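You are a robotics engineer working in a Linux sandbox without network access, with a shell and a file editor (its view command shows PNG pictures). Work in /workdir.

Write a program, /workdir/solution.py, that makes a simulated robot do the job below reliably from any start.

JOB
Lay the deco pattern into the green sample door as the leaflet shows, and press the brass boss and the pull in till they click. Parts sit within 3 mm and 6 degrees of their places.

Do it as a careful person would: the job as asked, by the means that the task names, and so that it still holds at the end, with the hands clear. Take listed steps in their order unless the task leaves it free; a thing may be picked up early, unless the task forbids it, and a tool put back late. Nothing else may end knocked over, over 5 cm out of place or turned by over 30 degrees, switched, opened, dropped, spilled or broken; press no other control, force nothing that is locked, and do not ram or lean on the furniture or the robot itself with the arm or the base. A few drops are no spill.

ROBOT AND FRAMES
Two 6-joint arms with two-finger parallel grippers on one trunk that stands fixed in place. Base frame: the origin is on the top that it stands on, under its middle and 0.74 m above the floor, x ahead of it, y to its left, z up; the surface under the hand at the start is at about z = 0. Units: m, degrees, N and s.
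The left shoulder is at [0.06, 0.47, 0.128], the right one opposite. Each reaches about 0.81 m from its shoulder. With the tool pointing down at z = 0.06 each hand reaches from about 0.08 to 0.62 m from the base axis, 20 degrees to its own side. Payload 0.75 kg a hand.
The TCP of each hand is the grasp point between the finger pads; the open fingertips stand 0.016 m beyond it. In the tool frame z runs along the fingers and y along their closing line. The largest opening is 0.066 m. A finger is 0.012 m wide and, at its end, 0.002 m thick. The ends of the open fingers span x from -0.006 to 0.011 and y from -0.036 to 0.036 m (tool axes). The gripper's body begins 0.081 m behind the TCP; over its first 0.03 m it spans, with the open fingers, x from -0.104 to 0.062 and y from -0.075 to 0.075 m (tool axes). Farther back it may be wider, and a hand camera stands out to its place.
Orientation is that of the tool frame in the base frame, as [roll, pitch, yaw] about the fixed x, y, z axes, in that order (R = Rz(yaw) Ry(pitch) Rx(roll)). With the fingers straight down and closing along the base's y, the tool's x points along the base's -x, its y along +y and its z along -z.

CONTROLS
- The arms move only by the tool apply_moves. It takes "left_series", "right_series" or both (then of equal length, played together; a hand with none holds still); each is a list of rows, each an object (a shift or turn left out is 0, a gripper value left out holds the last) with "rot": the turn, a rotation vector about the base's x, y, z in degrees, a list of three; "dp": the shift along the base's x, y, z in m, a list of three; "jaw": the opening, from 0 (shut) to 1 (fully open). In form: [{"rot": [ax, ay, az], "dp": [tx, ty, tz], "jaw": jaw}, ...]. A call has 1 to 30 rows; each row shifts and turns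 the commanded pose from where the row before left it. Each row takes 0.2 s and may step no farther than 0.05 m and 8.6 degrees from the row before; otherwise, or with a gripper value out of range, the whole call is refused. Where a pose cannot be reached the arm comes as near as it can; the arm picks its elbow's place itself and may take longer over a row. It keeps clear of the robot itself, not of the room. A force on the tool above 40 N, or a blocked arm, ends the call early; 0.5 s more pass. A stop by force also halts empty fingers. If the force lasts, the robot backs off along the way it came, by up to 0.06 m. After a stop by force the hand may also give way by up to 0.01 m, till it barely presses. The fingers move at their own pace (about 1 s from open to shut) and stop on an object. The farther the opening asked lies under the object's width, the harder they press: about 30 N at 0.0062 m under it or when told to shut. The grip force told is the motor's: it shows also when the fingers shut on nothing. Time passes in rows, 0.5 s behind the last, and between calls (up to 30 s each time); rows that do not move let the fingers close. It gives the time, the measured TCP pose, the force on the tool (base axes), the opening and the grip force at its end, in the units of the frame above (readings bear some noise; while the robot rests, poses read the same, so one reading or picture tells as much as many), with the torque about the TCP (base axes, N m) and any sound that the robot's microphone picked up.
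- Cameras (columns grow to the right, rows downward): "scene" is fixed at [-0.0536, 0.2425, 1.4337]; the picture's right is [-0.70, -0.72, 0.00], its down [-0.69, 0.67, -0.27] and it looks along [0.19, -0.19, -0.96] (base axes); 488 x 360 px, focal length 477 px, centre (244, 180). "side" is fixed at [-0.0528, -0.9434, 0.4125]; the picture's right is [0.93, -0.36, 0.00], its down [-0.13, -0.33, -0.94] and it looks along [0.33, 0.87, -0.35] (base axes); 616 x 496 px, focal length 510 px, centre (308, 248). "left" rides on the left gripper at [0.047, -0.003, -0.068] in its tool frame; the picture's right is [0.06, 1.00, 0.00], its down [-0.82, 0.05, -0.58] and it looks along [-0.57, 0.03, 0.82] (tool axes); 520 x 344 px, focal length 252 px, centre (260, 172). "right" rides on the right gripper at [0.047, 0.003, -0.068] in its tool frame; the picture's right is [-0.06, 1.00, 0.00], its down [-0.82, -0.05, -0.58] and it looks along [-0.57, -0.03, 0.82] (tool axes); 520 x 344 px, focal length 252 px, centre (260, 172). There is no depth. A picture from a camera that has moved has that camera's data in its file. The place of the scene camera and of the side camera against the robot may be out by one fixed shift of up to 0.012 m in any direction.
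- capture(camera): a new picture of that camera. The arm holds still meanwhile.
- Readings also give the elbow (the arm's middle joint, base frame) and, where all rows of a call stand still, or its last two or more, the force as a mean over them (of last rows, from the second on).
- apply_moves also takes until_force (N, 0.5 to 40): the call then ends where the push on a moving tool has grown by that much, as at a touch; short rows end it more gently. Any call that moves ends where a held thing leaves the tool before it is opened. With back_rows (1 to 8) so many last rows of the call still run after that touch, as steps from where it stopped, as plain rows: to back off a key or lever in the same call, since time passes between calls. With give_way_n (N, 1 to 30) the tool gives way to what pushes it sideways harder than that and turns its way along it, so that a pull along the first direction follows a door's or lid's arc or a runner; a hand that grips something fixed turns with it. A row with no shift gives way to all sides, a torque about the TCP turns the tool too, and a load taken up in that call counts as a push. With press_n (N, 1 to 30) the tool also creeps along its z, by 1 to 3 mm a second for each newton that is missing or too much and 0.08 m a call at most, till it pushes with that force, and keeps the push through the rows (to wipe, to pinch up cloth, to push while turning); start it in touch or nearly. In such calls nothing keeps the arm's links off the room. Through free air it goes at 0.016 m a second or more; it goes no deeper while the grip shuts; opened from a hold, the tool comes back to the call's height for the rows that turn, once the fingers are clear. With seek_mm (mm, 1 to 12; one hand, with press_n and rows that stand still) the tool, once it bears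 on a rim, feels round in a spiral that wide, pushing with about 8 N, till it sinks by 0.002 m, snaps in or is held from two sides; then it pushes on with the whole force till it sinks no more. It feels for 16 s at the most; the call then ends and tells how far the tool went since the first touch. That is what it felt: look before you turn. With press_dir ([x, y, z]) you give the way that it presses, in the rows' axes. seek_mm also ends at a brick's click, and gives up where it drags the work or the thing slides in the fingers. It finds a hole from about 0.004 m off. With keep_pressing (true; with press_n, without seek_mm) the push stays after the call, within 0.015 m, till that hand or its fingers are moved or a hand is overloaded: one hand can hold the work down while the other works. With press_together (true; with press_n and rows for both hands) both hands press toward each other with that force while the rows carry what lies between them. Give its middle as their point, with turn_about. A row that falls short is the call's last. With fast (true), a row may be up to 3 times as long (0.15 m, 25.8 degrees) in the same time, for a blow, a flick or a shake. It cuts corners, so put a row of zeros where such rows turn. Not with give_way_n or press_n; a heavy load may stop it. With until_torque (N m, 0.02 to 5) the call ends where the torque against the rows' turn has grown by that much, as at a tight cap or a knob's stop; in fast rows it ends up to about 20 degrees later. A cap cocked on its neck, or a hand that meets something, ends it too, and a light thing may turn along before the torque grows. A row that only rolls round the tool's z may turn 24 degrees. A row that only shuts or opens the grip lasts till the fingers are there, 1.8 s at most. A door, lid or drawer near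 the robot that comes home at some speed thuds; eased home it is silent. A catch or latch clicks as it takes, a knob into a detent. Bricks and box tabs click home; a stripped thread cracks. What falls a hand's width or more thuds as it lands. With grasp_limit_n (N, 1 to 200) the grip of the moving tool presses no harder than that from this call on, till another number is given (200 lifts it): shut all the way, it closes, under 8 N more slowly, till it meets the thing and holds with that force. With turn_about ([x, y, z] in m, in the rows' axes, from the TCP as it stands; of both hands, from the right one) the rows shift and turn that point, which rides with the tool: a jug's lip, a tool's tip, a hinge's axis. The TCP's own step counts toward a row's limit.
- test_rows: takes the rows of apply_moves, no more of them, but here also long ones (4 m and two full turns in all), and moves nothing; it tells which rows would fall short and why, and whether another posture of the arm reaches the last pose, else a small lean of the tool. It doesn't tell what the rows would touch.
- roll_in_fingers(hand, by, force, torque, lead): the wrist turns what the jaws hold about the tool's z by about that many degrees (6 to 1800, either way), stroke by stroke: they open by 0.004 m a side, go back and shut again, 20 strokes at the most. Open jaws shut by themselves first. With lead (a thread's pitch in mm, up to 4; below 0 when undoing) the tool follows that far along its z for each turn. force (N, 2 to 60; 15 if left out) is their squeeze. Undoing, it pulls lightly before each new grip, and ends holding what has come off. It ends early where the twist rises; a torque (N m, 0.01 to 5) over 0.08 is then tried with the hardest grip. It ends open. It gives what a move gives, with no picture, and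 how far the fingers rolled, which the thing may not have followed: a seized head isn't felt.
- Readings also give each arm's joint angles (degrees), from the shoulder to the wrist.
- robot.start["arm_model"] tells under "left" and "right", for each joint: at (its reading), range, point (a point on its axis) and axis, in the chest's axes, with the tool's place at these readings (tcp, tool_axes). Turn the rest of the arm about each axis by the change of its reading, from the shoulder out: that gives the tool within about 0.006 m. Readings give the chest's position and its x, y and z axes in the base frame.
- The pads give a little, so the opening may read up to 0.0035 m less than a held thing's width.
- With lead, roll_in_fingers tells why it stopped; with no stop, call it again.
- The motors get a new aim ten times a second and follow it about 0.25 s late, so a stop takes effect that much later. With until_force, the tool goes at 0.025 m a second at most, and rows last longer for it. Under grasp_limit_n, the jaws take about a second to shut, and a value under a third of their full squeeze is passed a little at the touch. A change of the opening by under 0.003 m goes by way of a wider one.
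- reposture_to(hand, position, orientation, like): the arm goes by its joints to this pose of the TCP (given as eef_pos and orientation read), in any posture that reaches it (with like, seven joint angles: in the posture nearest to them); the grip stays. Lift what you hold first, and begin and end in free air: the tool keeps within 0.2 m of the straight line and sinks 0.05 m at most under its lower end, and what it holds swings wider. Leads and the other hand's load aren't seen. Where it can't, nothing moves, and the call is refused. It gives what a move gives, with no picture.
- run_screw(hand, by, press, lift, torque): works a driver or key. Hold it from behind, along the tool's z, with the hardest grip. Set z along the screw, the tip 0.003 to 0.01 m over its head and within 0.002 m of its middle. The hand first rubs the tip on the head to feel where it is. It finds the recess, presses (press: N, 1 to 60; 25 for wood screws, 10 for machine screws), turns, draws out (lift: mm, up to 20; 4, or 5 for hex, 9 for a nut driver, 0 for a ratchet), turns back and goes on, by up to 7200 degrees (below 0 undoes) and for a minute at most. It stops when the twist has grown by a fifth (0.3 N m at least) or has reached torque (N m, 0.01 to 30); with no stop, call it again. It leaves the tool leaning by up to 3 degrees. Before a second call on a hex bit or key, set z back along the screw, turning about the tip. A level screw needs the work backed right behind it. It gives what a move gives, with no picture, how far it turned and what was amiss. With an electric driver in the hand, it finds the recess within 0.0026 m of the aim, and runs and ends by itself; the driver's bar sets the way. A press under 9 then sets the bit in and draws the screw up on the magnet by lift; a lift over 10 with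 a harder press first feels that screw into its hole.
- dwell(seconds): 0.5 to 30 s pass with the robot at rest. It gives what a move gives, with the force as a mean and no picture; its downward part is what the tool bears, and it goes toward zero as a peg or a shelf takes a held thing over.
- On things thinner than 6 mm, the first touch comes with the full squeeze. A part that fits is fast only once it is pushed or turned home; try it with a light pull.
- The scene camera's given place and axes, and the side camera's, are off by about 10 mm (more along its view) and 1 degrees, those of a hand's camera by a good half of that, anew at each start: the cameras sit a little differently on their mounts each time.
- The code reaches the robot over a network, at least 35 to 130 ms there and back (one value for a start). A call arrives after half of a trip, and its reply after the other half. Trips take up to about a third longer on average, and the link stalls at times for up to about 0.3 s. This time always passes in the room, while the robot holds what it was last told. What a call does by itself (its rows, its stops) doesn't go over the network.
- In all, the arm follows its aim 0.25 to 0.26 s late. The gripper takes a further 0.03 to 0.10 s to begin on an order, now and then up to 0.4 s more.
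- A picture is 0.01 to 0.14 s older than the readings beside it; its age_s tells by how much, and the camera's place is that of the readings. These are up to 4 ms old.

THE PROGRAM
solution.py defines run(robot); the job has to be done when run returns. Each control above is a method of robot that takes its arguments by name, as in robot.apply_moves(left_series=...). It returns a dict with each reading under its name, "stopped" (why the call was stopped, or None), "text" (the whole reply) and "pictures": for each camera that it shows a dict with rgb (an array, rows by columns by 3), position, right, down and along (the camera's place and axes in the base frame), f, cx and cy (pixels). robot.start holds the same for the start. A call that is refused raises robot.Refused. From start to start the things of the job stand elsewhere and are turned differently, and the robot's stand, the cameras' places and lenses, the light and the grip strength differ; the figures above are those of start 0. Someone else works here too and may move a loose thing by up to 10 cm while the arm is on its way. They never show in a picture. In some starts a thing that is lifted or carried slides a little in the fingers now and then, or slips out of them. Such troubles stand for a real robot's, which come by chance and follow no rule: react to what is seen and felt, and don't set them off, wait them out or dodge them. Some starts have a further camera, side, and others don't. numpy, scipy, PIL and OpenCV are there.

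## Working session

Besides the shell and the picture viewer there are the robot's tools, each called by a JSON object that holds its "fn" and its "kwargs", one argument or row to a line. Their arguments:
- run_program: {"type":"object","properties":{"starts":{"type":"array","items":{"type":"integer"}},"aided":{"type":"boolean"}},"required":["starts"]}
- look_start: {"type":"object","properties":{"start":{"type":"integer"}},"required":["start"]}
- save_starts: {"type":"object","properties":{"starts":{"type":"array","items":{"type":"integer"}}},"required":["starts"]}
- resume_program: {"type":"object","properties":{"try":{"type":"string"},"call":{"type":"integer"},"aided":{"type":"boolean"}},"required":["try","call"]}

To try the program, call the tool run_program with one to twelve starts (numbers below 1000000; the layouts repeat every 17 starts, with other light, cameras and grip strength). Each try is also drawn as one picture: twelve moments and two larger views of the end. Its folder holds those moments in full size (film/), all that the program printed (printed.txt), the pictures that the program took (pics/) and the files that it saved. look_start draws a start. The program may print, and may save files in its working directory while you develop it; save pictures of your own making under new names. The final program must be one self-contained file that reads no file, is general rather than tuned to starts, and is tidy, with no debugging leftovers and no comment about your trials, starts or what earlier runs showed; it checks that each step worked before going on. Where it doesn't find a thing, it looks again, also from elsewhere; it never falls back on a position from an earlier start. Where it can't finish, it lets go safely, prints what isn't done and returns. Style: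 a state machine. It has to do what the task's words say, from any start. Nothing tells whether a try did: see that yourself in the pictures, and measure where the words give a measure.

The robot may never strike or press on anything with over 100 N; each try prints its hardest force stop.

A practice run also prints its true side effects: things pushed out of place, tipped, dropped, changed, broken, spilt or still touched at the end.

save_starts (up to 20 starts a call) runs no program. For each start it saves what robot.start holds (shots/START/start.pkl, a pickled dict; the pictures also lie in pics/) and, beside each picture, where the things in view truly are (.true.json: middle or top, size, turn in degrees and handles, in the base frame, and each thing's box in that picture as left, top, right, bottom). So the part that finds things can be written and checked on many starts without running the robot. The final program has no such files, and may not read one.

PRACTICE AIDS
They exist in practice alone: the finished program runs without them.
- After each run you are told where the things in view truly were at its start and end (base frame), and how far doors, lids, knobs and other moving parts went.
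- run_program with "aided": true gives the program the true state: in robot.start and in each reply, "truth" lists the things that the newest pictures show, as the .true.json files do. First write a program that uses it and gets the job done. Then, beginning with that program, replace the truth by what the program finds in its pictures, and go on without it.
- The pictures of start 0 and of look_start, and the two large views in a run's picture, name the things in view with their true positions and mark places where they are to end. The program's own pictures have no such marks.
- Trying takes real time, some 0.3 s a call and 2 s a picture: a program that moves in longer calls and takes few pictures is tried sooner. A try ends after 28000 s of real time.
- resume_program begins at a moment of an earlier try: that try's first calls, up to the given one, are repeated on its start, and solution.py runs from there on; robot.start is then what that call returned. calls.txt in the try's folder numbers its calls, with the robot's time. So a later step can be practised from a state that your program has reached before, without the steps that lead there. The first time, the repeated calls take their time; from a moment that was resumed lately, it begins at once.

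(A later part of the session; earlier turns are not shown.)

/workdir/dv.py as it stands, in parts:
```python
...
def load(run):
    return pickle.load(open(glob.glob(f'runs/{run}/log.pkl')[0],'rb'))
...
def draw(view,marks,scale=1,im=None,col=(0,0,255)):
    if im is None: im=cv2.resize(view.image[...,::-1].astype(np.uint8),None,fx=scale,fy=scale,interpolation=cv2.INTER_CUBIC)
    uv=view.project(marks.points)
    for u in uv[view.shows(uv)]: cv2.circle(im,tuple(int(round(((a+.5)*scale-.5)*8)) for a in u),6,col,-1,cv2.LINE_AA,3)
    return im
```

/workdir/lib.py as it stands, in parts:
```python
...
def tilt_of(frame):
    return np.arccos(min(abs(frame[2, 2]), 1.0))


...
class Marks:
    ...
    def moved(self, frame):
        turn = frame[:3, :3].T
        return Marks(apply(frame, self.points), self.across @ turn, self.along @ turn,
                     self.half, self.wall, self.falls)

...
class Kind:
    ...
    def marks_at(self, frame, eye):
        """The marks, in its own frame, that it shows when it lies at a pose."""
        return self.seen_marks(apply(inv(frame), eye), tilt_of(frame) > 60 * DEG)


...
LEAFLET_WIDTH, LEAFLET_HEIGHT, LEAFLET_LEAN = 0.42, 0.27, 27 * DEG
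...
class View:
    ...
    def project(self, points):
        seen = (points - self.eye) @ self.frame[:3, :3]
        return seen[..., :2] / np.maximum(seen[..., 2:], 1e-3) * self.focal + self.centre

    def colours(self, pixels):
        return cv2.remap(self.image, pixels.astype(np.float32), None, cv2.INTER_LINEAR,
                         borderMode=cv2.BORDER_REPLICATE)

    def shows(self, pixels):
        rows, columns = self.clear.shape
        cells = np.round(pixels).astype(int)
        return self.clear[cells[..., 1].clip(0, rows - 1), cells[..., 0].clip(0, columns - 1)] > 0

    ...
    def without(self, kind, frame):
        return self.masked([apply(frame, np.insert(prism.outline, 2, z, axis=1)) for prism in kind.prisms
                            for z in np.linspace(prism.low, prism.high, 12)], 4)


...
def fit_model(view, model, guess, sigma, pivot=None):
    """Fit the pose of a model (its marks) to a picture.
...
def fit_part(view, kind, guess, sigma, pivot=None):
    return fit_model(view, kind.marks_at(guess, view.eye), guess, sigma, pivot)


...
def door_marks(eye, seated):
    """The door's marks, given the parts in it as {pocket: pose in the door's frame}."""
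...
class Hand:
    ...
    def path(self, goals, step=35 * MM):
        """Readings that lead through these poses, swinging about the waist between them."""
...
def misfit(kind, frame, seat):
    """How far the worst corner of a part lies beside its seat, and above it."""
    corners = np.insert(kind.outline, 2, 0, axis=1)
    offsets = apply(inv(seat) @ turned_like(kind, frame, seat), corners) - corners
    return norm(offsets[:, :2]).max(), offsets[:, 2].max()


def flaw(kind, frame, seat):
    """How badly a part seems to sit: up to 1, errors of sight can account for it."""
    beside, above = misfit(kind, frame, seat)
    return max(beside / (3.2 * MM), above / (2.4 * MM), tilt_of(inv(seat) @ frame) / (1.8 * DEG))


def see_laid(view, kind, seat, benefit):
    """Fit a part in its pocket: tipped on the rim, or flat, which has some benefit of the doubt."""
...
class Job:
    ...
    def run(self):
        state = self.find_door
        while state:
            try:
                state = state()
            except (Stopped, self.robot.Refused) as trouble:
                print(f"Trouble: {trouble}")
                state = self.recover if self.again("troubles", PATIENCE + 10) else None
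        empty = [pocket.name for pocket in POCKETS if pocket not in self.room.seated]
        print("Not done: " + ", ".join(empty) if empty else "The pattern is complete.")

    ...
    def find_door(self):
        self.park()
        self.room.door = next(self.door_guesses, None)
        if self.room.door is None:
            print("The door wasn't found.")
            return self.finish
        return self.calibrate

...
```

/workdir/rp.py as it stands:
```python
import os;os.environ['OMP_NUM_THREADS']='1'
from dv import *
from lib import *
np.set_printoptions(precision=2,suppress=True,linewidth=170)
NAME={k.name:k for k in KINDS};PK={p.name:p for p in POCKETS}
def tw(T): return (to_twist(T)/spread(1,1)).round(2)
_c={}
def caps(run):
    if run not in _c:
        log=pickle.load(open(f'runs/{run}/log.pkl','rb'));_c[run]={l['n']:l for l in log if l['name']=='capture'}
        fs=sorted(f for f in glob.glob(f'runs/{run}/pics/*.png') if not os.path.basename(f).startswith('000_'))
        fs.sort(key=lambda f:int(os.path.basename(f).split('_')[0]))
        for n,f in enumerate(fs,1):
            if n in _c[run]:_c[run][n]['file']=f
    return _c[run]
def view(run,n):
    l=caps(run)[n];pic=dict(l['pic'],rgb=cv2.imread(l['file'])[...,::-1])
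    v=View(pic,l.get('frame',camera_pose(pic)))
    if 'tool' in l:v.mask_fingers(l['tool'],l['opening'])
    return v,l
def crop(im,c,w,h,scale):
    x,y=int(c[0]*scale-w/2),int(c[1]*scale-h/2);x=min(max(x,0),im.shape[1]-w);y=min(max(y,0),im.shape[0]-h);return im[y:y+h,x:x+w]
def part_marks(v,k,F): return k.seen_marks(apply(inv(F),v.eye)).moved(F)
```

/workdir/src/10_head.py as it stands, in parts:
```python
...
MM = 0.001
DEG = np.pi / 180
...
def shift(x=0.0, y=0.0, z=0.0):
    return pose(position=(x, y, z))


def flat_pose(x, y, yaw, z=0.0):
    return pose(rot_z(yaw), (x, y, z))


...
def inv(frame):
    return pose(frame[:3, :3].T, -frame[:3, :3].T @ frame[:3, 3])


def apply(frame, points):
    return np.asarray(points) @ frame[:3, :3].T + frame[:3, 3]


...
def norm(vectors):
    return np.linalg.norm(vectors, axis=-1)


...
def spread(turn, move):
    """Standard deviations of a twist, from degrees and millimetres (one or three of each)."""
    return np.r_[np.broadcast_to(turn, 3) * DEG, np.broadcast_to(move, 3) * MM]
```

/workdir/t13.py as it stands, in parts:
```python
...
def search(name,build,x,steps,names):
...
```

View /workdir/runs/016_start311/film.png

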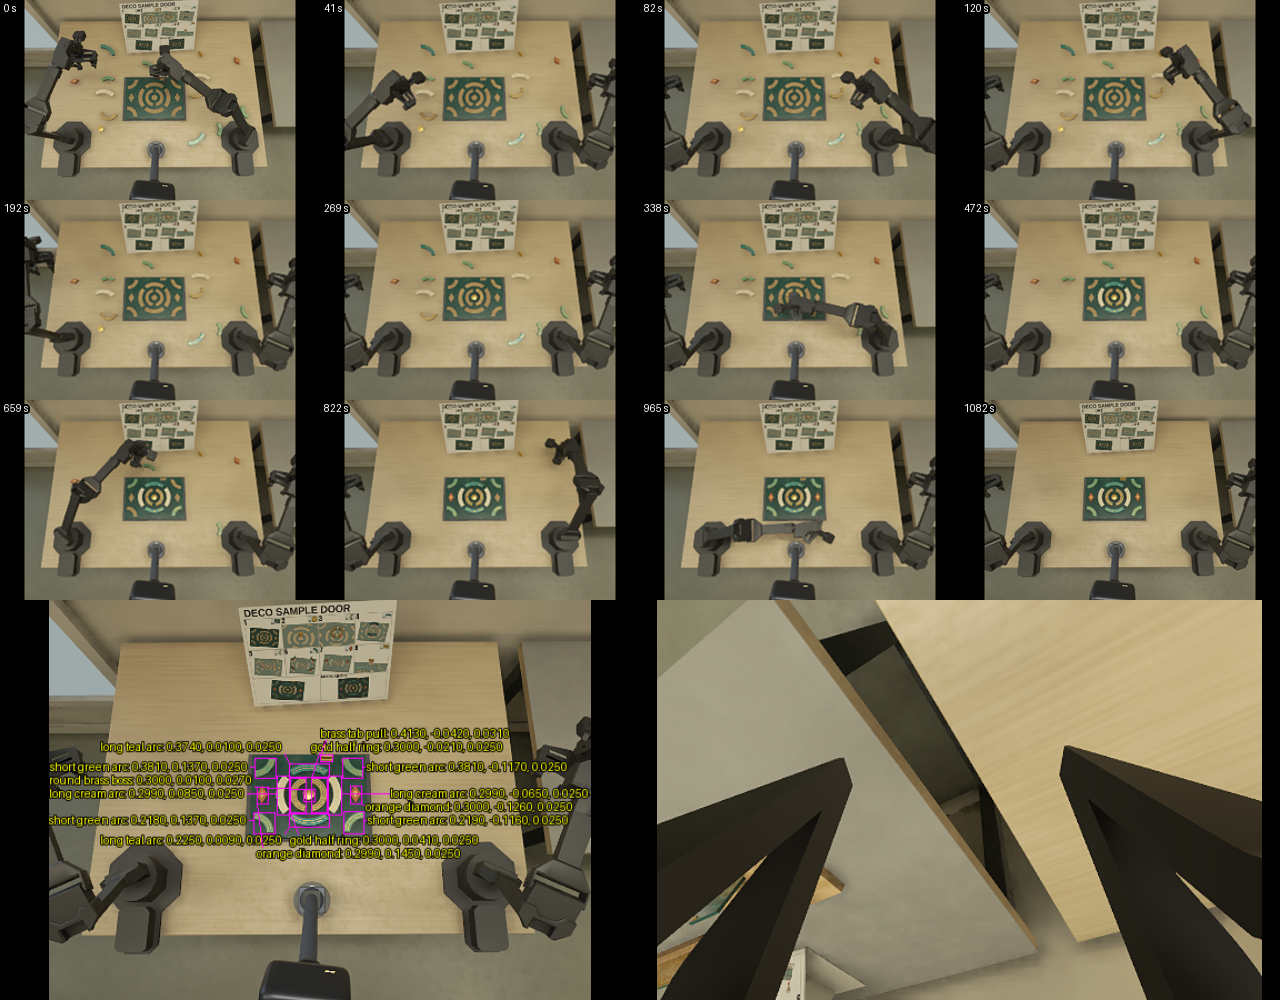

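```bash
cd /workdir; ls runs/016_start311/ runs/016_start311/film | head -30; python - <<'E'
from rp import *
import glob
out=[]
runs=[f'016_start{n}' for n in range(300,312)]+['013_start7','013_start10','012_start8','012_start6','012_start9','011_start6','011_start8','011_start9']
seen=set()
for run in runs:
    n=int(run.split('start')[1])%17
    if n in seen or not os.path.exists(f'runs/{run}/log.pkl'):continue
    m=[l for l in open(f'runs/{run}/notes.txt') if 'leaflet (' in l][0]
    x,y,yaw=map(float,re.search(r'leaflet \(array\(\[ *([-\d.]+), *([-\d.]+) *\]\), (-?\d+)',m).groups())
    F=flat_pose(x*MM,y*MM,yaw*DEG)
    us,vs=np.meshgrid(np.linspace(.21,-.21,380),np.linspace(.3,0,270))
    P=apply(F,np.dstack([vs*np.sin(LEAFLET_LEAN),us,vs*np.cos(LEAFLET_LEAN)]))
    best=(0,None)
    for k,l in caps(run).items():
        if l['state'] in('survey','calibrate','find_door'):
            v,_=view(run,k);px=v.project(P);ok=v.shows(px)&((P-v.eye)@v.frame[:3,2]>0)
            s=ok[:200].mean()**3/norm(v.eye-P[135,190])
            if s>best[0]:best=(s,v.colours(px))
    seen.add(n);im=np.ascontiguousarray(best[1][...,::-1].astype(np.uint8));cv2.putText(im,str(n),(5,20),0,.7,(0,0,255),2);out.append(im)
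print(sorted(seen))
while len(out)%5:out.append(out[0]*0)
cv2.imwrite('v/a.png',np.vstack([np.hstack(out[i:i+5]) for i in range(0,len(out),5)]))
E
```

```text
runs/016_start311/:
calls.txt
film
film.png
log.pkl
notes.txt
pics
printed.txt
snaps.pkl
solution.py

runs/016_start311/film:
00_0s.png
01_41s.png
02_82s.png
03_120s.png
04_192s.png
05_269s.png
06_338s.png
07_472s.png
08_659s.png
09_822s.png
10_965s.png
11_1082s.pngTraceback (most recent call last):
  File "<stdin>", line 10, in <module>
AttributeError: 'NoneType' object has no attribute 'groups'
```

View /workdir/v/a.png

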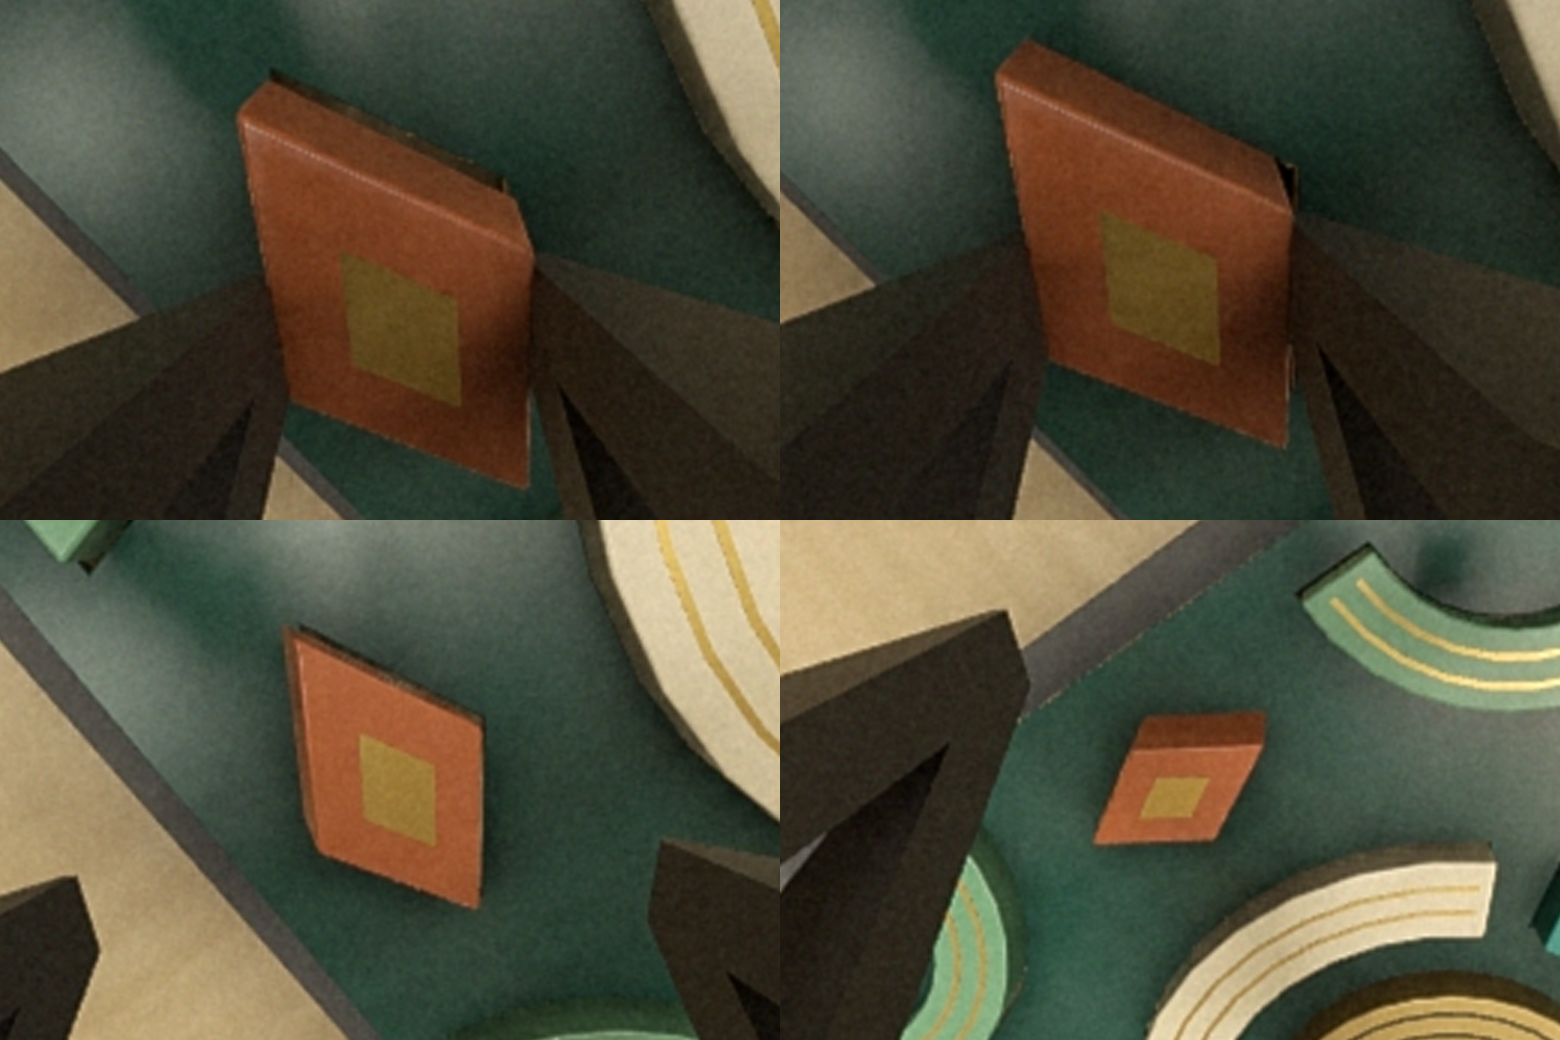

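```bash
cd /workdir; python - <<'E'
import glob,cv2,numpy as np
out={}
for d in sorted(glob.glob('runs/01[0-6]_*'),reverse=True):
    n=int(d.split('start')[1])%17
    f=sorted(glob.glob(d+'/film/*.png'))
    if n in out or not f:continue
    im=cv2.imread(f[-1]);h,w=im.shape[:2]
    c=cv2.resize(im[:int(h*.28),int(w*.27):int(w*.73)],(400,180),interpolation=cv2.INTER_CUBIC);cv2.putText(c,str(n),(5,20),0,.7,(0,0,255),2);out[n]=c
print(im.shape,sorted(out));out=[out[k] for k in sorted(out)]
while len(out)%4:out.append(out[0]*0)
cv2.imwrite('v/a.png',np.vstack([np.hstack(out[i:i+4]) for i in range(0,len(out),4)]))
E
```

```text
(400, 640, 3) [0, 1, 2, 3, 4, 5, 6, 7, 8, 9, 10, 11, 12, 13, 14, 15, 16]
```

View /workdir/v/a.png

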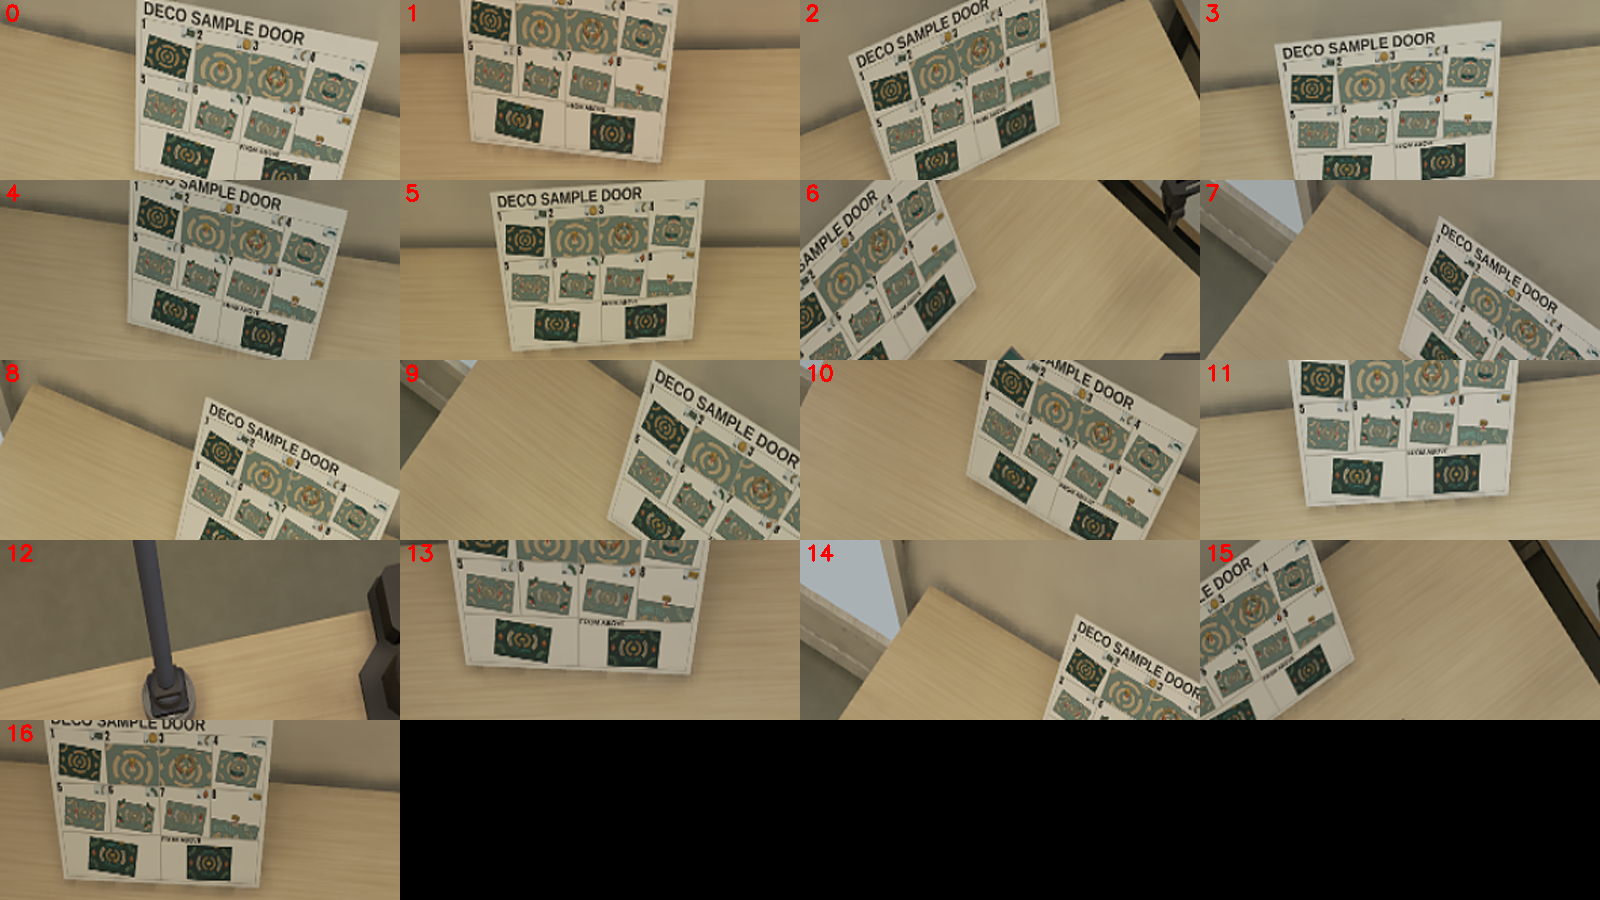

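```bash
cd /workdir; sed -n '/^\[inspect/,$p' runs/016_start303/notes.txt | grep -v "inspect .* True" | sed 's/  */ /g; s/clicked False (array//' | cut -c1-190 | head -60; grep -B12 "green arc (far right) is in" runs/016_start303/notes.txt | head -13| sed 's/  */ /g' | cut -c1-170
```

```text
[inspect] call 591 t=923 cpu=217
 p201 inspect gold half ring False 0.75 37 [3.18 0.59]
 p201 inspect long teal arc False 0.78 197 [2.13 0.51]
 p201 inspect long cream arc False 0.00 0 [0. 0.]
 p201 inspect short green arc False 0.00 0 [0. 0.]
 p201 inspect short green arc False 0.00 0 [0. 0.]
 p201 inspect orange diamond False 0.00 0 [0. 0.]
 p202 inspect short green arc False 0.71 32 [ 3.05 -0.01]
[check] call 603 t=955 cpu=224
 p203 after [ 0.01 -0.34 0.27 -1.97 0.35 2.21] [2.05 2.46] 0.78 0.78 clicked True (array([ 380., -217., 25.]), 45.0, 0)
 p204 after [ 0.22 -1.21 -0.36 -2.46 0.34 2.32] [2.64 3.17] 0.72 0.72 clicked True (array([ 380., -217., 25.]), 45.0, 0)
>> The short green arc (far right) isn't in yet.
 p204 loose q 0.75 n 167 tool-aim [ -0.2 -9.2 -0.6 49.2 0.5 -36.2] (378, -219, 30, 'tilt 0')
[choose] call 608 t=960 cpu=226
===== right short green arc -> short green arc (far right) cost 1.3 at (378, -219, 30, 'tilt 0', 5.0) lean 0 sway 0 polar [0.68 0.41 0.11 0.2 ]
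[approach] call 608 t=960 cpu=226
 p205 loose q 0.80 n 173 tool-aim [ -2.3 -1.4 -0.7 13.8 -4.3 -78.6] (379, -218, 35, 'tilt 2') (array([ 380., -217., 25.]), 45.0, 0)
 p205 loose q 0.78 n 174 tool-aim [ 1.1 -1.2 1.1 14.6 1.5 -83.7] (379, -217, 29, 'tilt 1') (array([ 380., -217., 25.]), 45.0, 0)
 p205 loose q 0.82 n 100 tool-aim [-19. 177.5 2.1 -18.8 -5.8 112.4] (378, -218, 35, 'tilt 179')
[grasp] call 612 t=964 cpu=229
 p206 loose q 0.74 n 174 tool-aim [ 0.4 -1.3 -1.1 -0.4 -0.7 -38.4] (380, -217, 30, 'tilt 2')
 p207 loose q 0.73 n 173 tool-aim [-0. 0.6 2.2 -0.7 0.7 -6.6] (380, -217, 28, 'tilt 2')
 p208 loose q 0.73 n 172 tool-aim [ 0.1 0.4 0.1 -0.7 0.7 -0.2] (380, -217, 28, 'tilt 2')
 shut True 19.5
[carry] call 619 t=973 cpu=230
[insert] call 622 t=977 cpu=230
 p209 rel [ 0.84 -10.21 -0.97 8.5 1.31 44.07] off 3.09 drop 38.9 top 51.3 held [ 1.1 -10.4 -0.8 4. 0.7 -0.5] q [0.54, 0.86, 0.64] 492 tz 69.0
 p210 rel [ 0.81 -3.63 0.1 0.36 0.06 16.59] off 3.19 drop 13.5 top 19.1 held [ 1.1 -10.4 -0.8 4. 0.8 -0.4] q [0.81, 0.79, 0.61] 268 tz 42.0
 p211 rel [ 0.21 -1.66 0.03 1.83 0.42 12.24] off 0.92 drop 9.2 top 13.4 held [ 1.2 -10.5 -0.8 3.9 0.8 -0.4] q [0.82, 0.81, 0.63] 236 tz 37.0
 p212 rel [ 0.5 -0.51 -0.03 -1.21 0.49 -1.25] off 0.38 drop -4.2 top -0.9 held [ 1.2 -10.2 -0.8 4. 0.7 -0.6] q [0.8, 0.81, 0.66] 186 tz 25.0
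[release] call 629 t=986 cpu=232
[check] call 631 t=990 cpu=232
 p213 after [ 5.44 -0.54 -0.56 -0.92 2.17 -0.74] [2.81 0.21] 0.78 0.77 ([ 380., -217., 25.]), 45.0, 0)
 p214 after [ 0.12 -1.9 -0.75 -2.68 0.13 2.53] [2.99 3.9 ] 0.72 0.72 ([ 380., -217., 25.]), 45.0, 0)
>> The short green arc (far right) isn't in yet.
 p214 loose q 0.75 n 171 tool-aim [ -0.7 -10.6 -0.8 46.2 -2.6 -45.8] (377, -221, 32, 'tilt 1')
[choose] call 636 t=994 cpu=234
===== right short green arc -> short green arc (far right) cost 1.2 at (377, -221, 32, 'tilt 1', 5.0) lean 0 sway 0 polar [0.68 0.41 0.11 0.2 ]
[approach] call 636 t=994 cpu=234
 p215 loose q 0.78 n 177 tool-aim [ -1.6 -1.2 -0. 17.3 -4.1 -80.3] (378, -219, 35, 'tilt 2') (array([ 380., -217., 25.]), 45.0, 0)
 p215 loose q 0.77 n 175 tool-aim [ -1.5 -1.1 -0. 17.2 -3.9 -80.3] (378, -219, 35, 'tilt 2') (array([ 380., -217., 25.]), 45.0, 0)
 p215 loose q 0.78 n 99 tool-aim [-14.8 177.5 1.2 -21.8 -5.9 114.2] (377, -220, 34, 'tilt 178')
[grasp] call 640 t=998 cpu=237
 p216 loose q 0.74 n 174 tool-aim [ 0.4 -1.2 -0.9 0.3 -0.4 -37.6] (380, -217, 31, 'tilt 2')
 p217 loose q 0.76 n 173 tool-aim [ 0.9 0.3 1.7 -1.4 1. -7.7] (379, -218, 28, 'tilt 1')
 p218 loose q 0.77 n 172 tool-aim [ 1.5 0.6 -0.4 0.8 0.7 -1.6] (381, -216, 26, 'tilt 0')
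 shut True 19.6
[carry] call 647 t=1007 cpu=238
[insert] call 650 t=1011 cpu=238
 p219 rel [-0.04 -5.83 -1.45 6.7 1.4 46.74] off 3.64 drop 42.8 top 51.0 held [ 0.8 -7.7 -1.3 3.9 0.8 1. ] q [0.56, 0.83, 0.63] 490 tz 70.0
 p220 rel [ 0.12 -2.65 -0.06 1.91 1.03 18.31] off 2.53 drop 15.2 top 20.2 held [ 0.9 -7.8 -1.2 3.9 0.8 0.9] q [0.81, 0.82, 0.58] 266 tz 42.0
 p221 rel [0.03 1.48 0.68 0.24 0.17 9.4 ] off 2.07 drop 6.4 top 10.5 held [ 0.8 -4.7 -0.5 2.4 0.7 -1.2] q [0.7, 0.79, 0.6] 222 tz 34.0
 p222 rel [ 0.06 0.79 0.08 1.88 -1.06 12.21] off 1.21 drop 9.2 top 12.8 held [ 0.8 -4.7 -0.5 2.4 0.7 -1.2] q [0.76, 0.79, 0.59] 238 tz 37.0
 p223 rel [ 0.01 1.56 0.49 0.23 -1.64 4.88] off 2.00 drop 1.9 top 6.0 held [ 0.9 -4.9 -0.6 2.4 0.7 -1. ] q [0.79, 0.81, 0.6] 194 tz 29.0
 wiggled
 p224 rel [ 0.65 -0.29 -0.19 2.26 -1.3 3.33] off 2.67 drop 0.3 top 3.5 held [ 0.9 -5. -0.8 2.5 0.8 -0.9] q [0.79, 0.77, 0.6] 193 tz 29.0
 wiggled
 p225 rel [ 0.22 0.69 0.17 0.3 0.75 -1.21] off 1.83 drop -4.2 top -0.7 held [ 0.9 -5.2 -0.7 2.5 0.8 -0.6] q [0.79, 0.81, 0.65] 175 tz 25.0
[release] call 663 t=1034 cpu=242
[check] call 665 t=1039 cpu=242
 p152 loose q 0.78 n 159 tool-aim [-0.3 0.3 0. -0.6 1.2 -0.4] (506, -57, 7, 'tilt 1')
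 shut True 19.7
[carry] call 454 t=731 cpu=191
[insert] call 457 t=738 cpu=192
 p153 rel [-1.52 3.6 2.27 2.11 -1.57 55.53] off 7.52 drop 52.5 top 58.3 held [ 0.9 -1. 1.9 0.2 0.8 -0.2] q [0.75, 0.84, 0.66] 433 tz 81.0
 p154 rel [ 0.09 1.28 -0.41 -0.27 1.83 22.4 ] off 5.53 drop 19.4 top 23.3 held [ 0.9 -1. 1.9 0.1 0.8 -0. ] q [0.83, 0.83, 0.67] 267 tz 48.0
 p155 rel [ 0.09 0.17 0.07 2.57 -1.58 11.33] off 1.54 drop 8.3 top 11.4 held [ 1. -1. 2. 0.1 0.9 -0. ] q [0.89, 0.89, 0.66] 199 tz 37.0
 p156 rel [ 0.12 -0.18 -0. 1.58 -0.27 11. ] off 0.53 drop 8.0 top 11.1 held [ 1. -1.1 2. 0.1 0.9 -0.2] q [0.85, 0.87, 0.69] 201 tz 37.0
 p157 rel [ 0.21 0.76 0.28 -0.33 0.43 0.25] off 0.79 drop -2.8 top 0.8 held [ 1. -1. 2. 0.2 0.9 0.2] q [0.83, 0.83, 0.72] 167 tz 26.0
[release] call 466 t=749 cpu=194
[check] call 468 t=754 cpu=194
 p158 after [-0.18 -1.22 -0.06 0.05 0.34 -1.16] [ 0.39 -0.25] 0.85 0.85 clicked False (array([ 380., -217., 25.]), 45.0, 0)
>> The short green arc (far right) is in.
```

```bash
cd /workdir; sed -n '/cream arc (left) cost/,/cream arc (left) is in/p' runs/016_start306/notes.txt | sed 's/  */ /g' | cut -c1-170; echo; sed -n '/cream arc (right) cost/,/cream arc (right) is in/p' runs/016_start310/notes.txt | sed 's/  */ /g' | cut -c1-190 | head -42
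```

```text
===== left long cream arc -> long cream arc (left) cost 1.5 at (406, 354, 9, 'tilt 0', 0.36) lean 0 sway 0 polar [-1.22 0.51 0.11 1.41]
[approach] call 299 t=457 cpu=116
 p101 loose q 0.84 n 240 tool-aim [ -1.2 -0.2 -0.4 11.4 6.7 -76.4] (405, 355, 9, 'tilt 0') (array([405., 355., 9.]), 67.0, 0)
 p101 loose q 0.82 n 134 tool-aim [ 34.6 -176.2 1.3 -37.9 0.6 107.1] (404, 353, 12, 'tilt 178')
[grasp] call 305 t=468 cpu=118
 p102 loose q 0.83 n 228 tool-aim [ 0.9 0.3 0.2 1.4 -4.8 -34.4] (405, 355, 9, 'tilt 1')
 p103 loose q 0.80 n 208 tool-aim [ 0.4 -0.1 0.8 -1.8 -0.1 -5. ] (404, 354, 9, 'tilt 1')
 p104 loose q 0.79 n 217 tool-aim [ 0.2 -0.1 -1. 1.4 0.4 0.1] (405, 355, 8, 'tilt 1')
 shut True 20.7
[carry] call 312 t=477 cpu=120
[insert] call 315 t=483 cpu=120
>> Trouble: the part isn't where it was in the fingers
[recover] call 316 t=483 cpu=121
[follow_door] call 317 t=485 cpu=121
[carry] call 320 t=489 cpu=121
[insert] call 322 t=493 cpu=122
>> Trouble: the part isn't where it was in the fingers
[recover] call 323 t=493 cpu=122
[follow_door] call 324 t=495 cpu=122
[carry] call 327 t=499 cpu=123
[insert] call 329 t=504 cpu=123
 p109 rel [-0.74 5.7 0.35 3.07 3.29 37.6 ] off 8.85 drop 34.8 top 43.5 held [-1.7 7. 0.2 3.9 1.9 -3.3] q [0.34, 0.45, 0.79] 420 tz 54.0
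 p110 rel [-0.61 7.43 -1.95 -6.35 -3.98 9.77] off 9.28 drop 5.9 top 17.5 held [-2.8 12.9 -1.3 -2.6 -0.8 -7.7] q [0.36, 0.85, 0.79] 340 tz 35.0
 p111 rel [-0.65 2.37 -0.59 0.71 -1.59 11.44] off 0.83 drop 8.4 top 14.0 held [-2.9 12.8 -1.3 -2.6 -0.8 -7.5] q [0.85, 0.87, 0.79] 352 tz 36.0
 p112 rel [ 0.91 1.24 -0.33 -0.6 0.89 -0.1 ] off 0.84 drop -3.1 top 1.0 held [-2.5 11.2 -0.8 -2.4 -0.6 -6.9] q [0.88, 0.88, 0.81] 252 tz 25.0
 wiggled
 p113 rel [ 0.74 0.44 0.03 -0.04 0.24 0.13] off 0.39 drop -2.9 top 0.5 held [-2.5 10.8 -0.8 -2.1 -0.7 -6.8] q [0.88, 0.88, 0.82] 258 tz 25.0
[release] call 338 t=519 cpu=126
[check] call 340 t=522 cpu=126
 p114 after [ 0.28 -0.4 1.17 -1.72 -0.32 0.82] [2.14 1.18] 0.82 0.82 clicked False (array([250., -15., 25.]), 1.0, 0)
>> The long cream arc (left) is in.

===== right long cream arc -> long cream arc (right) cost 2.8 at (505, -83, 9, 'tilt 0', 0.21) lean 0 sway 8 polar [ 1.06 0.46 0.11 -1.25]
[approach] call 301 t=456 cpu=116
 p102 loose q 0.67 n 241 tool-aim [ -1.2 0.2 0.8 9.2 6.3 -72.5] (505, -83, 10, 'tilt 0') (array([506., -84., 9.]), -60.0, 0)
 p102 loose q 0.79 n 133 tool-aim [ 36.5 175.3 -17.7 -29.4 33.2 100.5] (504, -83, 11, 'tilt 177')
[grasp] call 308 t=473 cpu=119
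 p103 loose q 0.74 n 235 tool-aim [ 0.4 -0.3 0.8 3.1 -3. -35. ] (504, -81, 9, 'tilt 0')
 p104 loose q 0.74 n 225 tool-aim [-0.6 0.1 0.4 0.4 -0.5 -3.5] (504, -82, 9, 'tilt 1')
 p105 loose q 0.75 n 221 tool-aim [-0.3 0. -0.5 -0.5 0.4 3.1] (504, -81, 9, 'tilt 1')
 p106 loose q 0.71 n 222 tool-aim [-0.4 0.4 -0. 0.6 1.7 5.5] (504, -81, 9, 'tilt 1')
 p107 loose q 0.73 n 222 tool-aim [-0.5 0.2 0.2 0.1 1.9 5.4] (504, -81, 9, 'tilt 1')
 p108 loose q 0.75 n 237 tool-aim [ -0.8 0.4 0. 1. 1.5 -33.5] (505, -81, 9, 'tilt 1')
 p109 loose q 0.74 n 232 tool-aim [ 1. -0.3 -0.3 -1.1 -1.6 -26. ] (505, -82, 9, 'tilt 0')
 p110 loose q 0.75 n 217 tool-aim [ 1.5 -0.7 -1. -4.4 -2.7 -20.8] (505, -83, 10, 'tilt 1')
 p111 loose q 0.72 n 225 tool-aim [-0.8 0.2 0.7 1.6 2.9 2.3] (505, -82, 9, 'tilt 1')
 p112 loose q 0.74 n 222 tool-aim [-0.4 0. 0.3 0.5 -0.3 3. ] (505, -82, 9, 'tilt 1')
 p113 loose q 0.75 n 222 tool-aim [-0.4 0. 0.3 0.6 -0. 3.1] (505, -82, 9, 'tilt 1')
[look_around] call 331 t=498 cpu=125
>> Looking for the long cream arc.
 p116 TRUTH [([0.506, -0.084, 0.009], 0)] KNOWN [(504, -86, 13, 'tilt 178', 0.5)]
[choose] call 340 t=522 cpu=143
===== right long cream arc -> long cream arc (right) cost 14.2 at (504, -86, 13, 'tilt 178', 0.5) lean 10 sway 8 TURN polar [ 0.8 0.59 0.1 -1.67]
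[approach] call 340 t=522 cpu=144
 p117 loose q 0.82 n 133 tool-aim [ 1.6 1.8 -0.2 8.6 3.8 -86.4] (504, -84, 10, 'tilt 176') (array([506., -84., 9.]), -60.0, 0)
 p117 loose q 0.78 n 240 tool-aim [ 28.7 -173.4 -33.7 -30.2 -46.4 120.5] (505, -85, 9, 'tilt 0') (array([506., -84., 9.]), -60.0, 0)
 p117 loose q 0.82 n 133 tool-aim [ 1. 1.6 -0.1 8.8 2.8 -86.4] (504, -84, 10, 'tilt 176')
[choose] call 344 t=533 cpu=148
===== right long cream arc -> long cream arc (right) cost 2.9 at (500, -96, 27, 'tilt 2', 0.23) lean -20 sway 0 polar [ 1.22 0.44 0.1 -1.41]
[approach] call 344 t=533 cpu=148
 p118 loose q 0.73 n 237 tool-aim [ 0.8 1.2 3.2 14.1 8.7 -92.2] (506, -87, 14, 'tilt 1') (array([506., -84., 9.]), -60.0, 0)
 p118 loose q 0.77 n 131 tool-aim [ -39.1 -173. 9. -30.1 28.8 140.8] (506, -85, 12, 'tilt 178') (array([506., -84., 9.]), -60.0, 0)
 p118 loose q 0.76 n 131 tool-aim [ -38.6 -173.6 10.2 -30.6 30. 139. ] (506, -86, 14, 'tilt 179')
[choose] call 348 t=544 cpu=152
===== right long cream arc -> long cream arc (right) cost 3.5 at (506, -87, 9, 'tilt 0', 5.0) lean 0 sway 8 polar [1.01 0.47 0.11 2.33]
[approach] call 348 t=544 cpu=152
 p119 loose q 0.76 n 241 tool-aim [ 2.4 -0.2 0.8 7.3 -3.4 -80. ] (505, -84, 9, 'tilt 1') (array([506., -84., 9.]), -60.0, 0)
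 p119 loose q 0.80 n 133 tool-aim [-34.6 176. 14.8 -28.2 -30.7 109.3] (505, -84, 10, 'tilt 176')
[grasp] call 352 t=554 cpu=154
 p120 loose q 0.78 n 232 tool-aim [ -0.6 0. -0.3 1.2 3.2 -34.2] (505, -85, 8, 'tilt 1')
 p121 loose q 0.77 n 220 tool-aim [ 0.1 -0.2 -0.2 1.4 -0.5 -5.1] (505, -85, 9, 'tilt 1')
 p122 loose q 0.74 n 233 tool-aim [ 0.9 -0.1 -0.1 0.2 -2.6 3. ] (505, -85, 9, 'tilt 1')
 p123 loose q 0.75 n 223 tool-aim [-0.1 0.1 0.1 -0.3 0. 4. ] (505, -85, 9, 'tilt 1')
 p124 loose q 0.75 n 230 tool-aim [ 0. 0.3 0. -0.2 -0.5 4.9] (505, -85, 9, 'tilt 1')
```

```bash
cd /workdir; cat > t47.py <<'E'
from rp import *
run='016_start303';out=[]
for n in (158,203,204,214):
    v,l=view(run,n);k=NAME[l['plan']['kind']];door=l['door']; seated={PK[k]:f for k,f in l['seated'].items()}
    seat=door@inv(l['roomdoor'])@l['plan']['goal'];m=door_marks(apply(inv(door),v.eye),seated);w=v.without(k,seat)
    f=fit_model(w,m,door,spread(.7,2.5),shift(*l['tool'][:3,3]));print(n,f.quality,f.count,f.sigma/spread(1,1),tw(inv(door)@f.frame))
    seat=f.frame@inv(l['roomdoor'])@l['plan']['goal']
    im=draw(w,m.moved(f.frame),1.6);out.append(draw(v,k.marks_at(seat,v.eye).moved(seat),1.6,im,(255,0,0)))
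cv2.imwrite('v/a.png',np.vstack([np.hstack(out[:2]),np.hstack(out[2:])]))
E
python t47.py
```

```text
158 0.6982126518337232 457 [0.15 0.16 0.08 0.31 0.23 0.23] [ 0.39  0.23  0.08  0.02 -0.4   0.9 ]
203 0.6705769408456329 446 [0.13 0.13 0.07 0.25 0.14 0.25] [0.2  0.06 0.05 0.98 0.71 0.64]
204 0.7448367841094315 539 [0.08 0.09 0.06 0.18 0.13 0.24] [-0.19 -0.06 -0.18  0.46 -0.18  0.11]
214 0.7476985643302414 570 [0.09 0.08 0.06 0.19 0.13 0.29] [ 0.25  0.23 -0.29  0.28  0.23  0.57]
```

View /workdir/v/a.png

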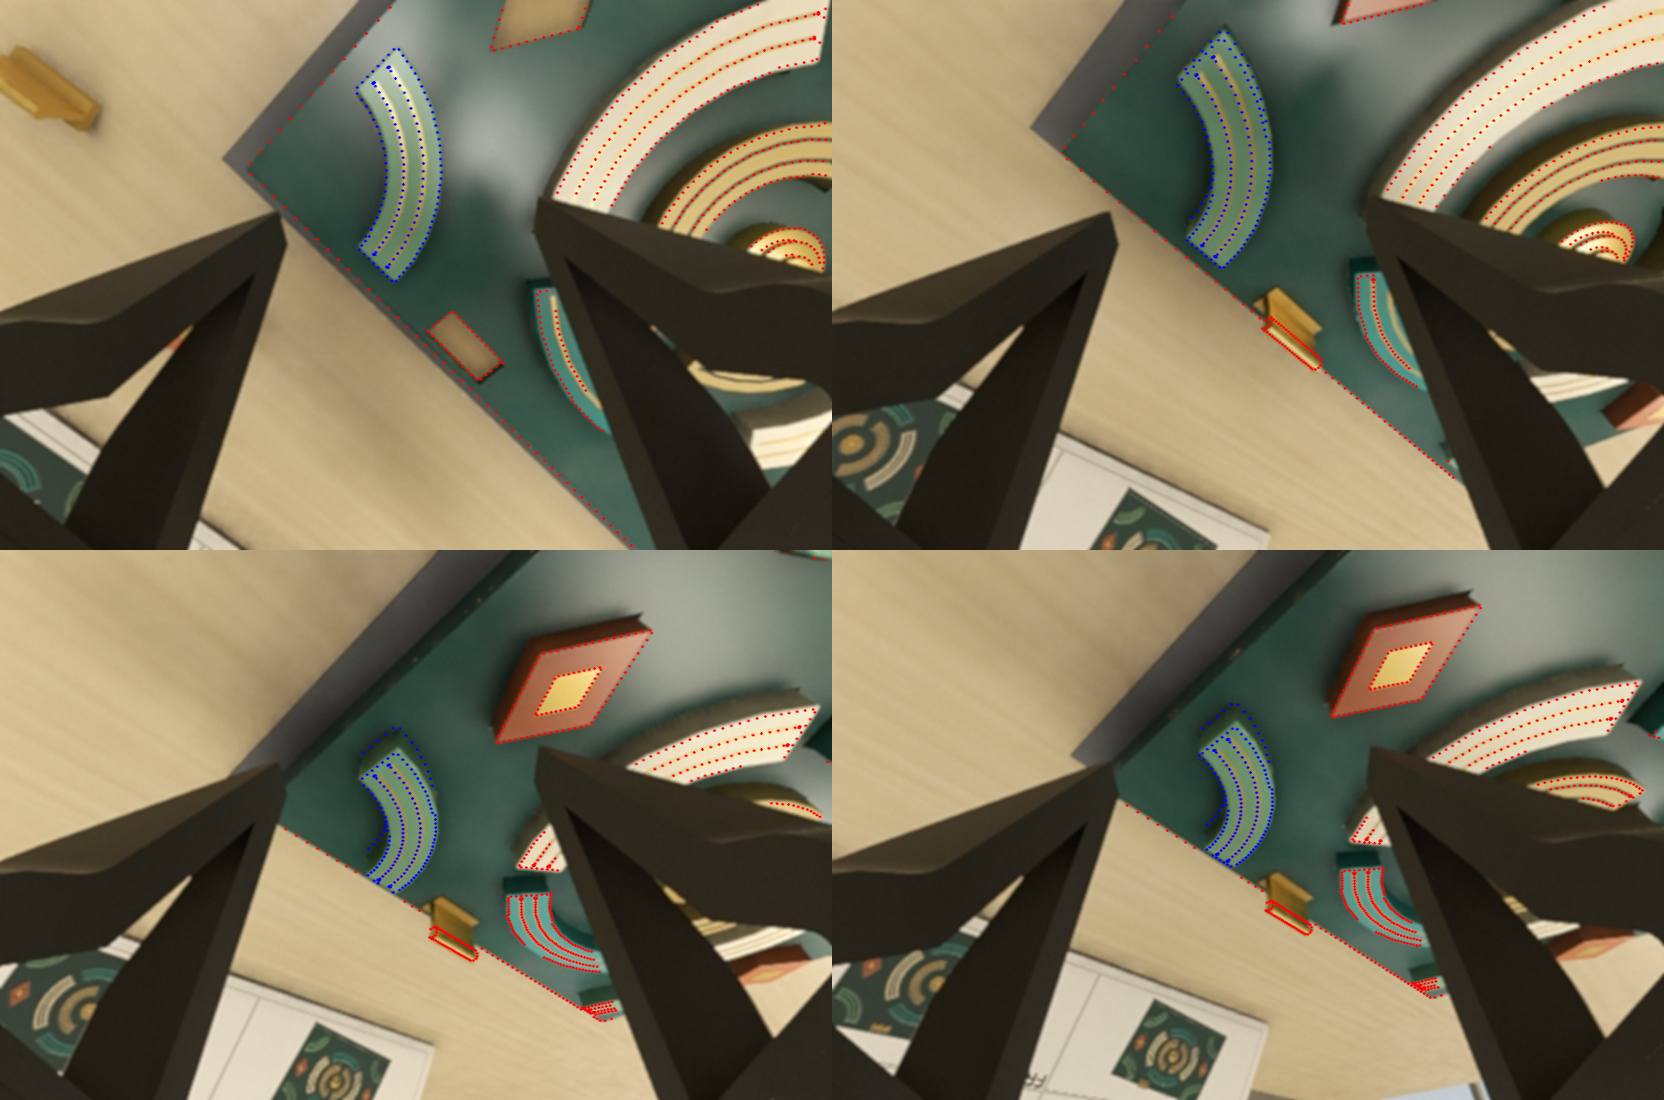

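```bash
cd /workdir; cat > t46.py <<'E'
from rp import *
import lib,glob,sys
from multiprocessing import Pool
def one(run):
    c=caps(run);R=[];first=0
    for n,l in c.items():
        if l['state']=='check' and not NAME[l['plan']['kind']].clicks:
            first=first if c[n-1]['state']=='check' and c[n-1]['plan']['pocket']==l['plan']['pocket'] else n
            if n-first>1: continue
            k=NAME[l['plan']['kind']]
            v,l2=view(run,n); door=l['door']; seated={PK[k]:f for k,f in l['seated'].items()}
            seat=door@inv(l['roomdoor'])@l['plan']['goal']
            f=fit_model(v.without(k,seat),door_marks(apply(inv(door),v.eye),seated),door,spread(.7,2.5),shift(*l['tool'][:3,3])); seat=f.frame@inv(l['roomdoor'])@l['plan']['goal']
            f1=see_laid(v,k,seat,(.01,.04)[n-first])
            s0=seat@shift(z=-.5*MM)
            f2=fit_part(v,k,s0,spread([.3,.3,.6],[.6,.6,.4]));f3=fit_part(v,k,s0,spread([1,1,1],[.8,.8,.6]),s0@shift(z=17*MM))
            t=[t for t in l['r'].get('truth') or [] if t['name']==k.name and norm(t['centre'][:2]-seat[:2,3])<.03]
            if t:R.append(dict(run=run,n=n,i=n-first,k=k.name,seat=seat,f=[f1,f2,f3],bad=t[0]['centre'][2]>.026,tilt=t[0].get('tilt'),eye=v.eye))
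    return R
runs=[d[5:] for d in sorted(glob.glob('runs/01[356]_*')) if d!='runs/013_start35']
R=sum(Pool(2).map(one,runs),[])
for r in R:r['f']=[(f.frame,f.quality) for f in r['f']]
pickle.dump(R,open('/tmp/t46.pkl','wb'))
E
python t46.py; cat > t48.py <<'E'
from rp import *
R=pickle.load(open('/tmp/t46.pkl','rb'))
def feats(r):
    k=NAME[r['k']];s=r['seat'];(F1,q1),(F2,q2),(F3,q3)=r['f']
    return [flaw(k,F1,s),tilt_of(inv(s)@F1)/DEG,*np.array(misfit(k,F1,s))/MM,100*(q1-q2),flaw(k,F2,s),100*(q1-q3),flaw(k,F3,s),tilt_of(inv(s)@F3)/DEG]
print('flaw tilt beside above | dq2 flaw2 | dq3 flaw3 tilt3')
for i in(0,1):
    G=np.array([feats(r) for r in R if r['i']==i and not r['bad']]);print('view',i,len(G));print(np.percentile(G,[50,90,98,100],axis=0))
    B=np.array([feats(r) for r in R if r['i']==i and r['bad']]);print(B[np.argsort(B[:,4])][:8])
    if i:print('good');print(G[np.argsort(-G[:,0])][:6])
E
python t48.py
```

```text
flaw tilt beside above | dq2 flaw2 | dq3 flaw3 tilt3
view 0 405
[[ 0.46  0.61  0.93 -0.54  0.98  0.2   0.41  0.27  0.33]
 [ 0.95  1.57  1.91  1.03  3.64  0.35  2.79  0.46  0.7 ]
 [ 3.96  7.13  2.94  2.05  5.93  0.47  5.01  0.59  0.98]
 [ 5.25  9.46  3.36  2.46  9.9   0.57  9.83  0.8   1.44]]
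[[ 1.07  1.93  0.63  1.2   1.45  0.17 -0.06  0.63  1.14]
 [ 3.72  6.7   1.43  3.51  3.25  0.38  2.44  0.47  0.85]
 [ 1.07  1.93  3.04  2.08  5.26  0.41  4.02  0.58  1.04]
 [ 5.19  9.34  4.46  5.32  5.3   0.43  3.77  0.45  0.5 ]
 [ 2.98  5.37  1.94  3.57  6.15  0.16  4.27  0.42  0.76]
 [ 5.82 10.48  3.53  2.53  7.76  0.47  6.53  0.47  0.59]
 [ 1.66  2.99  1.64  2.69  7.95  0.34  1.11  1.07  1.93]
 [ 1.68  2.08  1.87  4.04  9.06  0.4   6.48  0.64  1.15]]
view 1 72
[[ 0.48  0.57  1.24 -0.04  1.23  0.2   0.32  0.31  0.41]
 [ 0.83  1.2   2.23  1.86  4.92  0.33  3.19  0.51  0.91]
 [ 1.15  1.64  2.8   2.69  6.84  0.41  4.58  0.62  1.12]
 [ 1.62  1.9   2.99  3.9   8.1   0.44  4.84  0.7   1.26]]
[[1.25 2.24 1.08 2.89 4.28 0.53 2.33 0.72 1.3 ]
 [1.15 1.9  0.62 2.76 4.51 0.27 3.05 0.67 1.21]
 [1.4  2.2  3.2  3.35 5.63 0.78 1.87 1.13 2.03]
 [1.37 2.26 0.26 3.28 6.51 0.21 7.4  0.46 0.83]
 [1.64 2.96 2.54 2.48 7.33 0.66 2.59 0.83 1.48]
 [1.55 0.41 2.48 3.72 8.6  0.43 8.65 0.8  1.45]
 [1.45 2.61 2.49 2.95 8.79 0.51 2.02 0.88 1.59]
 [3.63 6.54 2.45 4.42 9.83 0.31 7.06 0.72 1.3 ]]
good
[[1.62 1.9  2.99 3.9  7.42 0.24 4.07 0.65 1.18]
 [1.32 1.23 2.64 3.17 8.1  0.25 4.6  0.51 0.92]
 [0.91 1.64 2.51 2.   5.38 0.24 3.89 0.7  1.26]
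 [0.91 1.63 2.64 1.76 4.09 0.39 3.71 0.48 0.17]
 [0.89 0.83 2.85 2.01 4.93 0.37 4.55 0.51 0.74]
 [0.86 1.18 2.74 0.99 0.74 0.25 0.22 0.35 0.59]]
```

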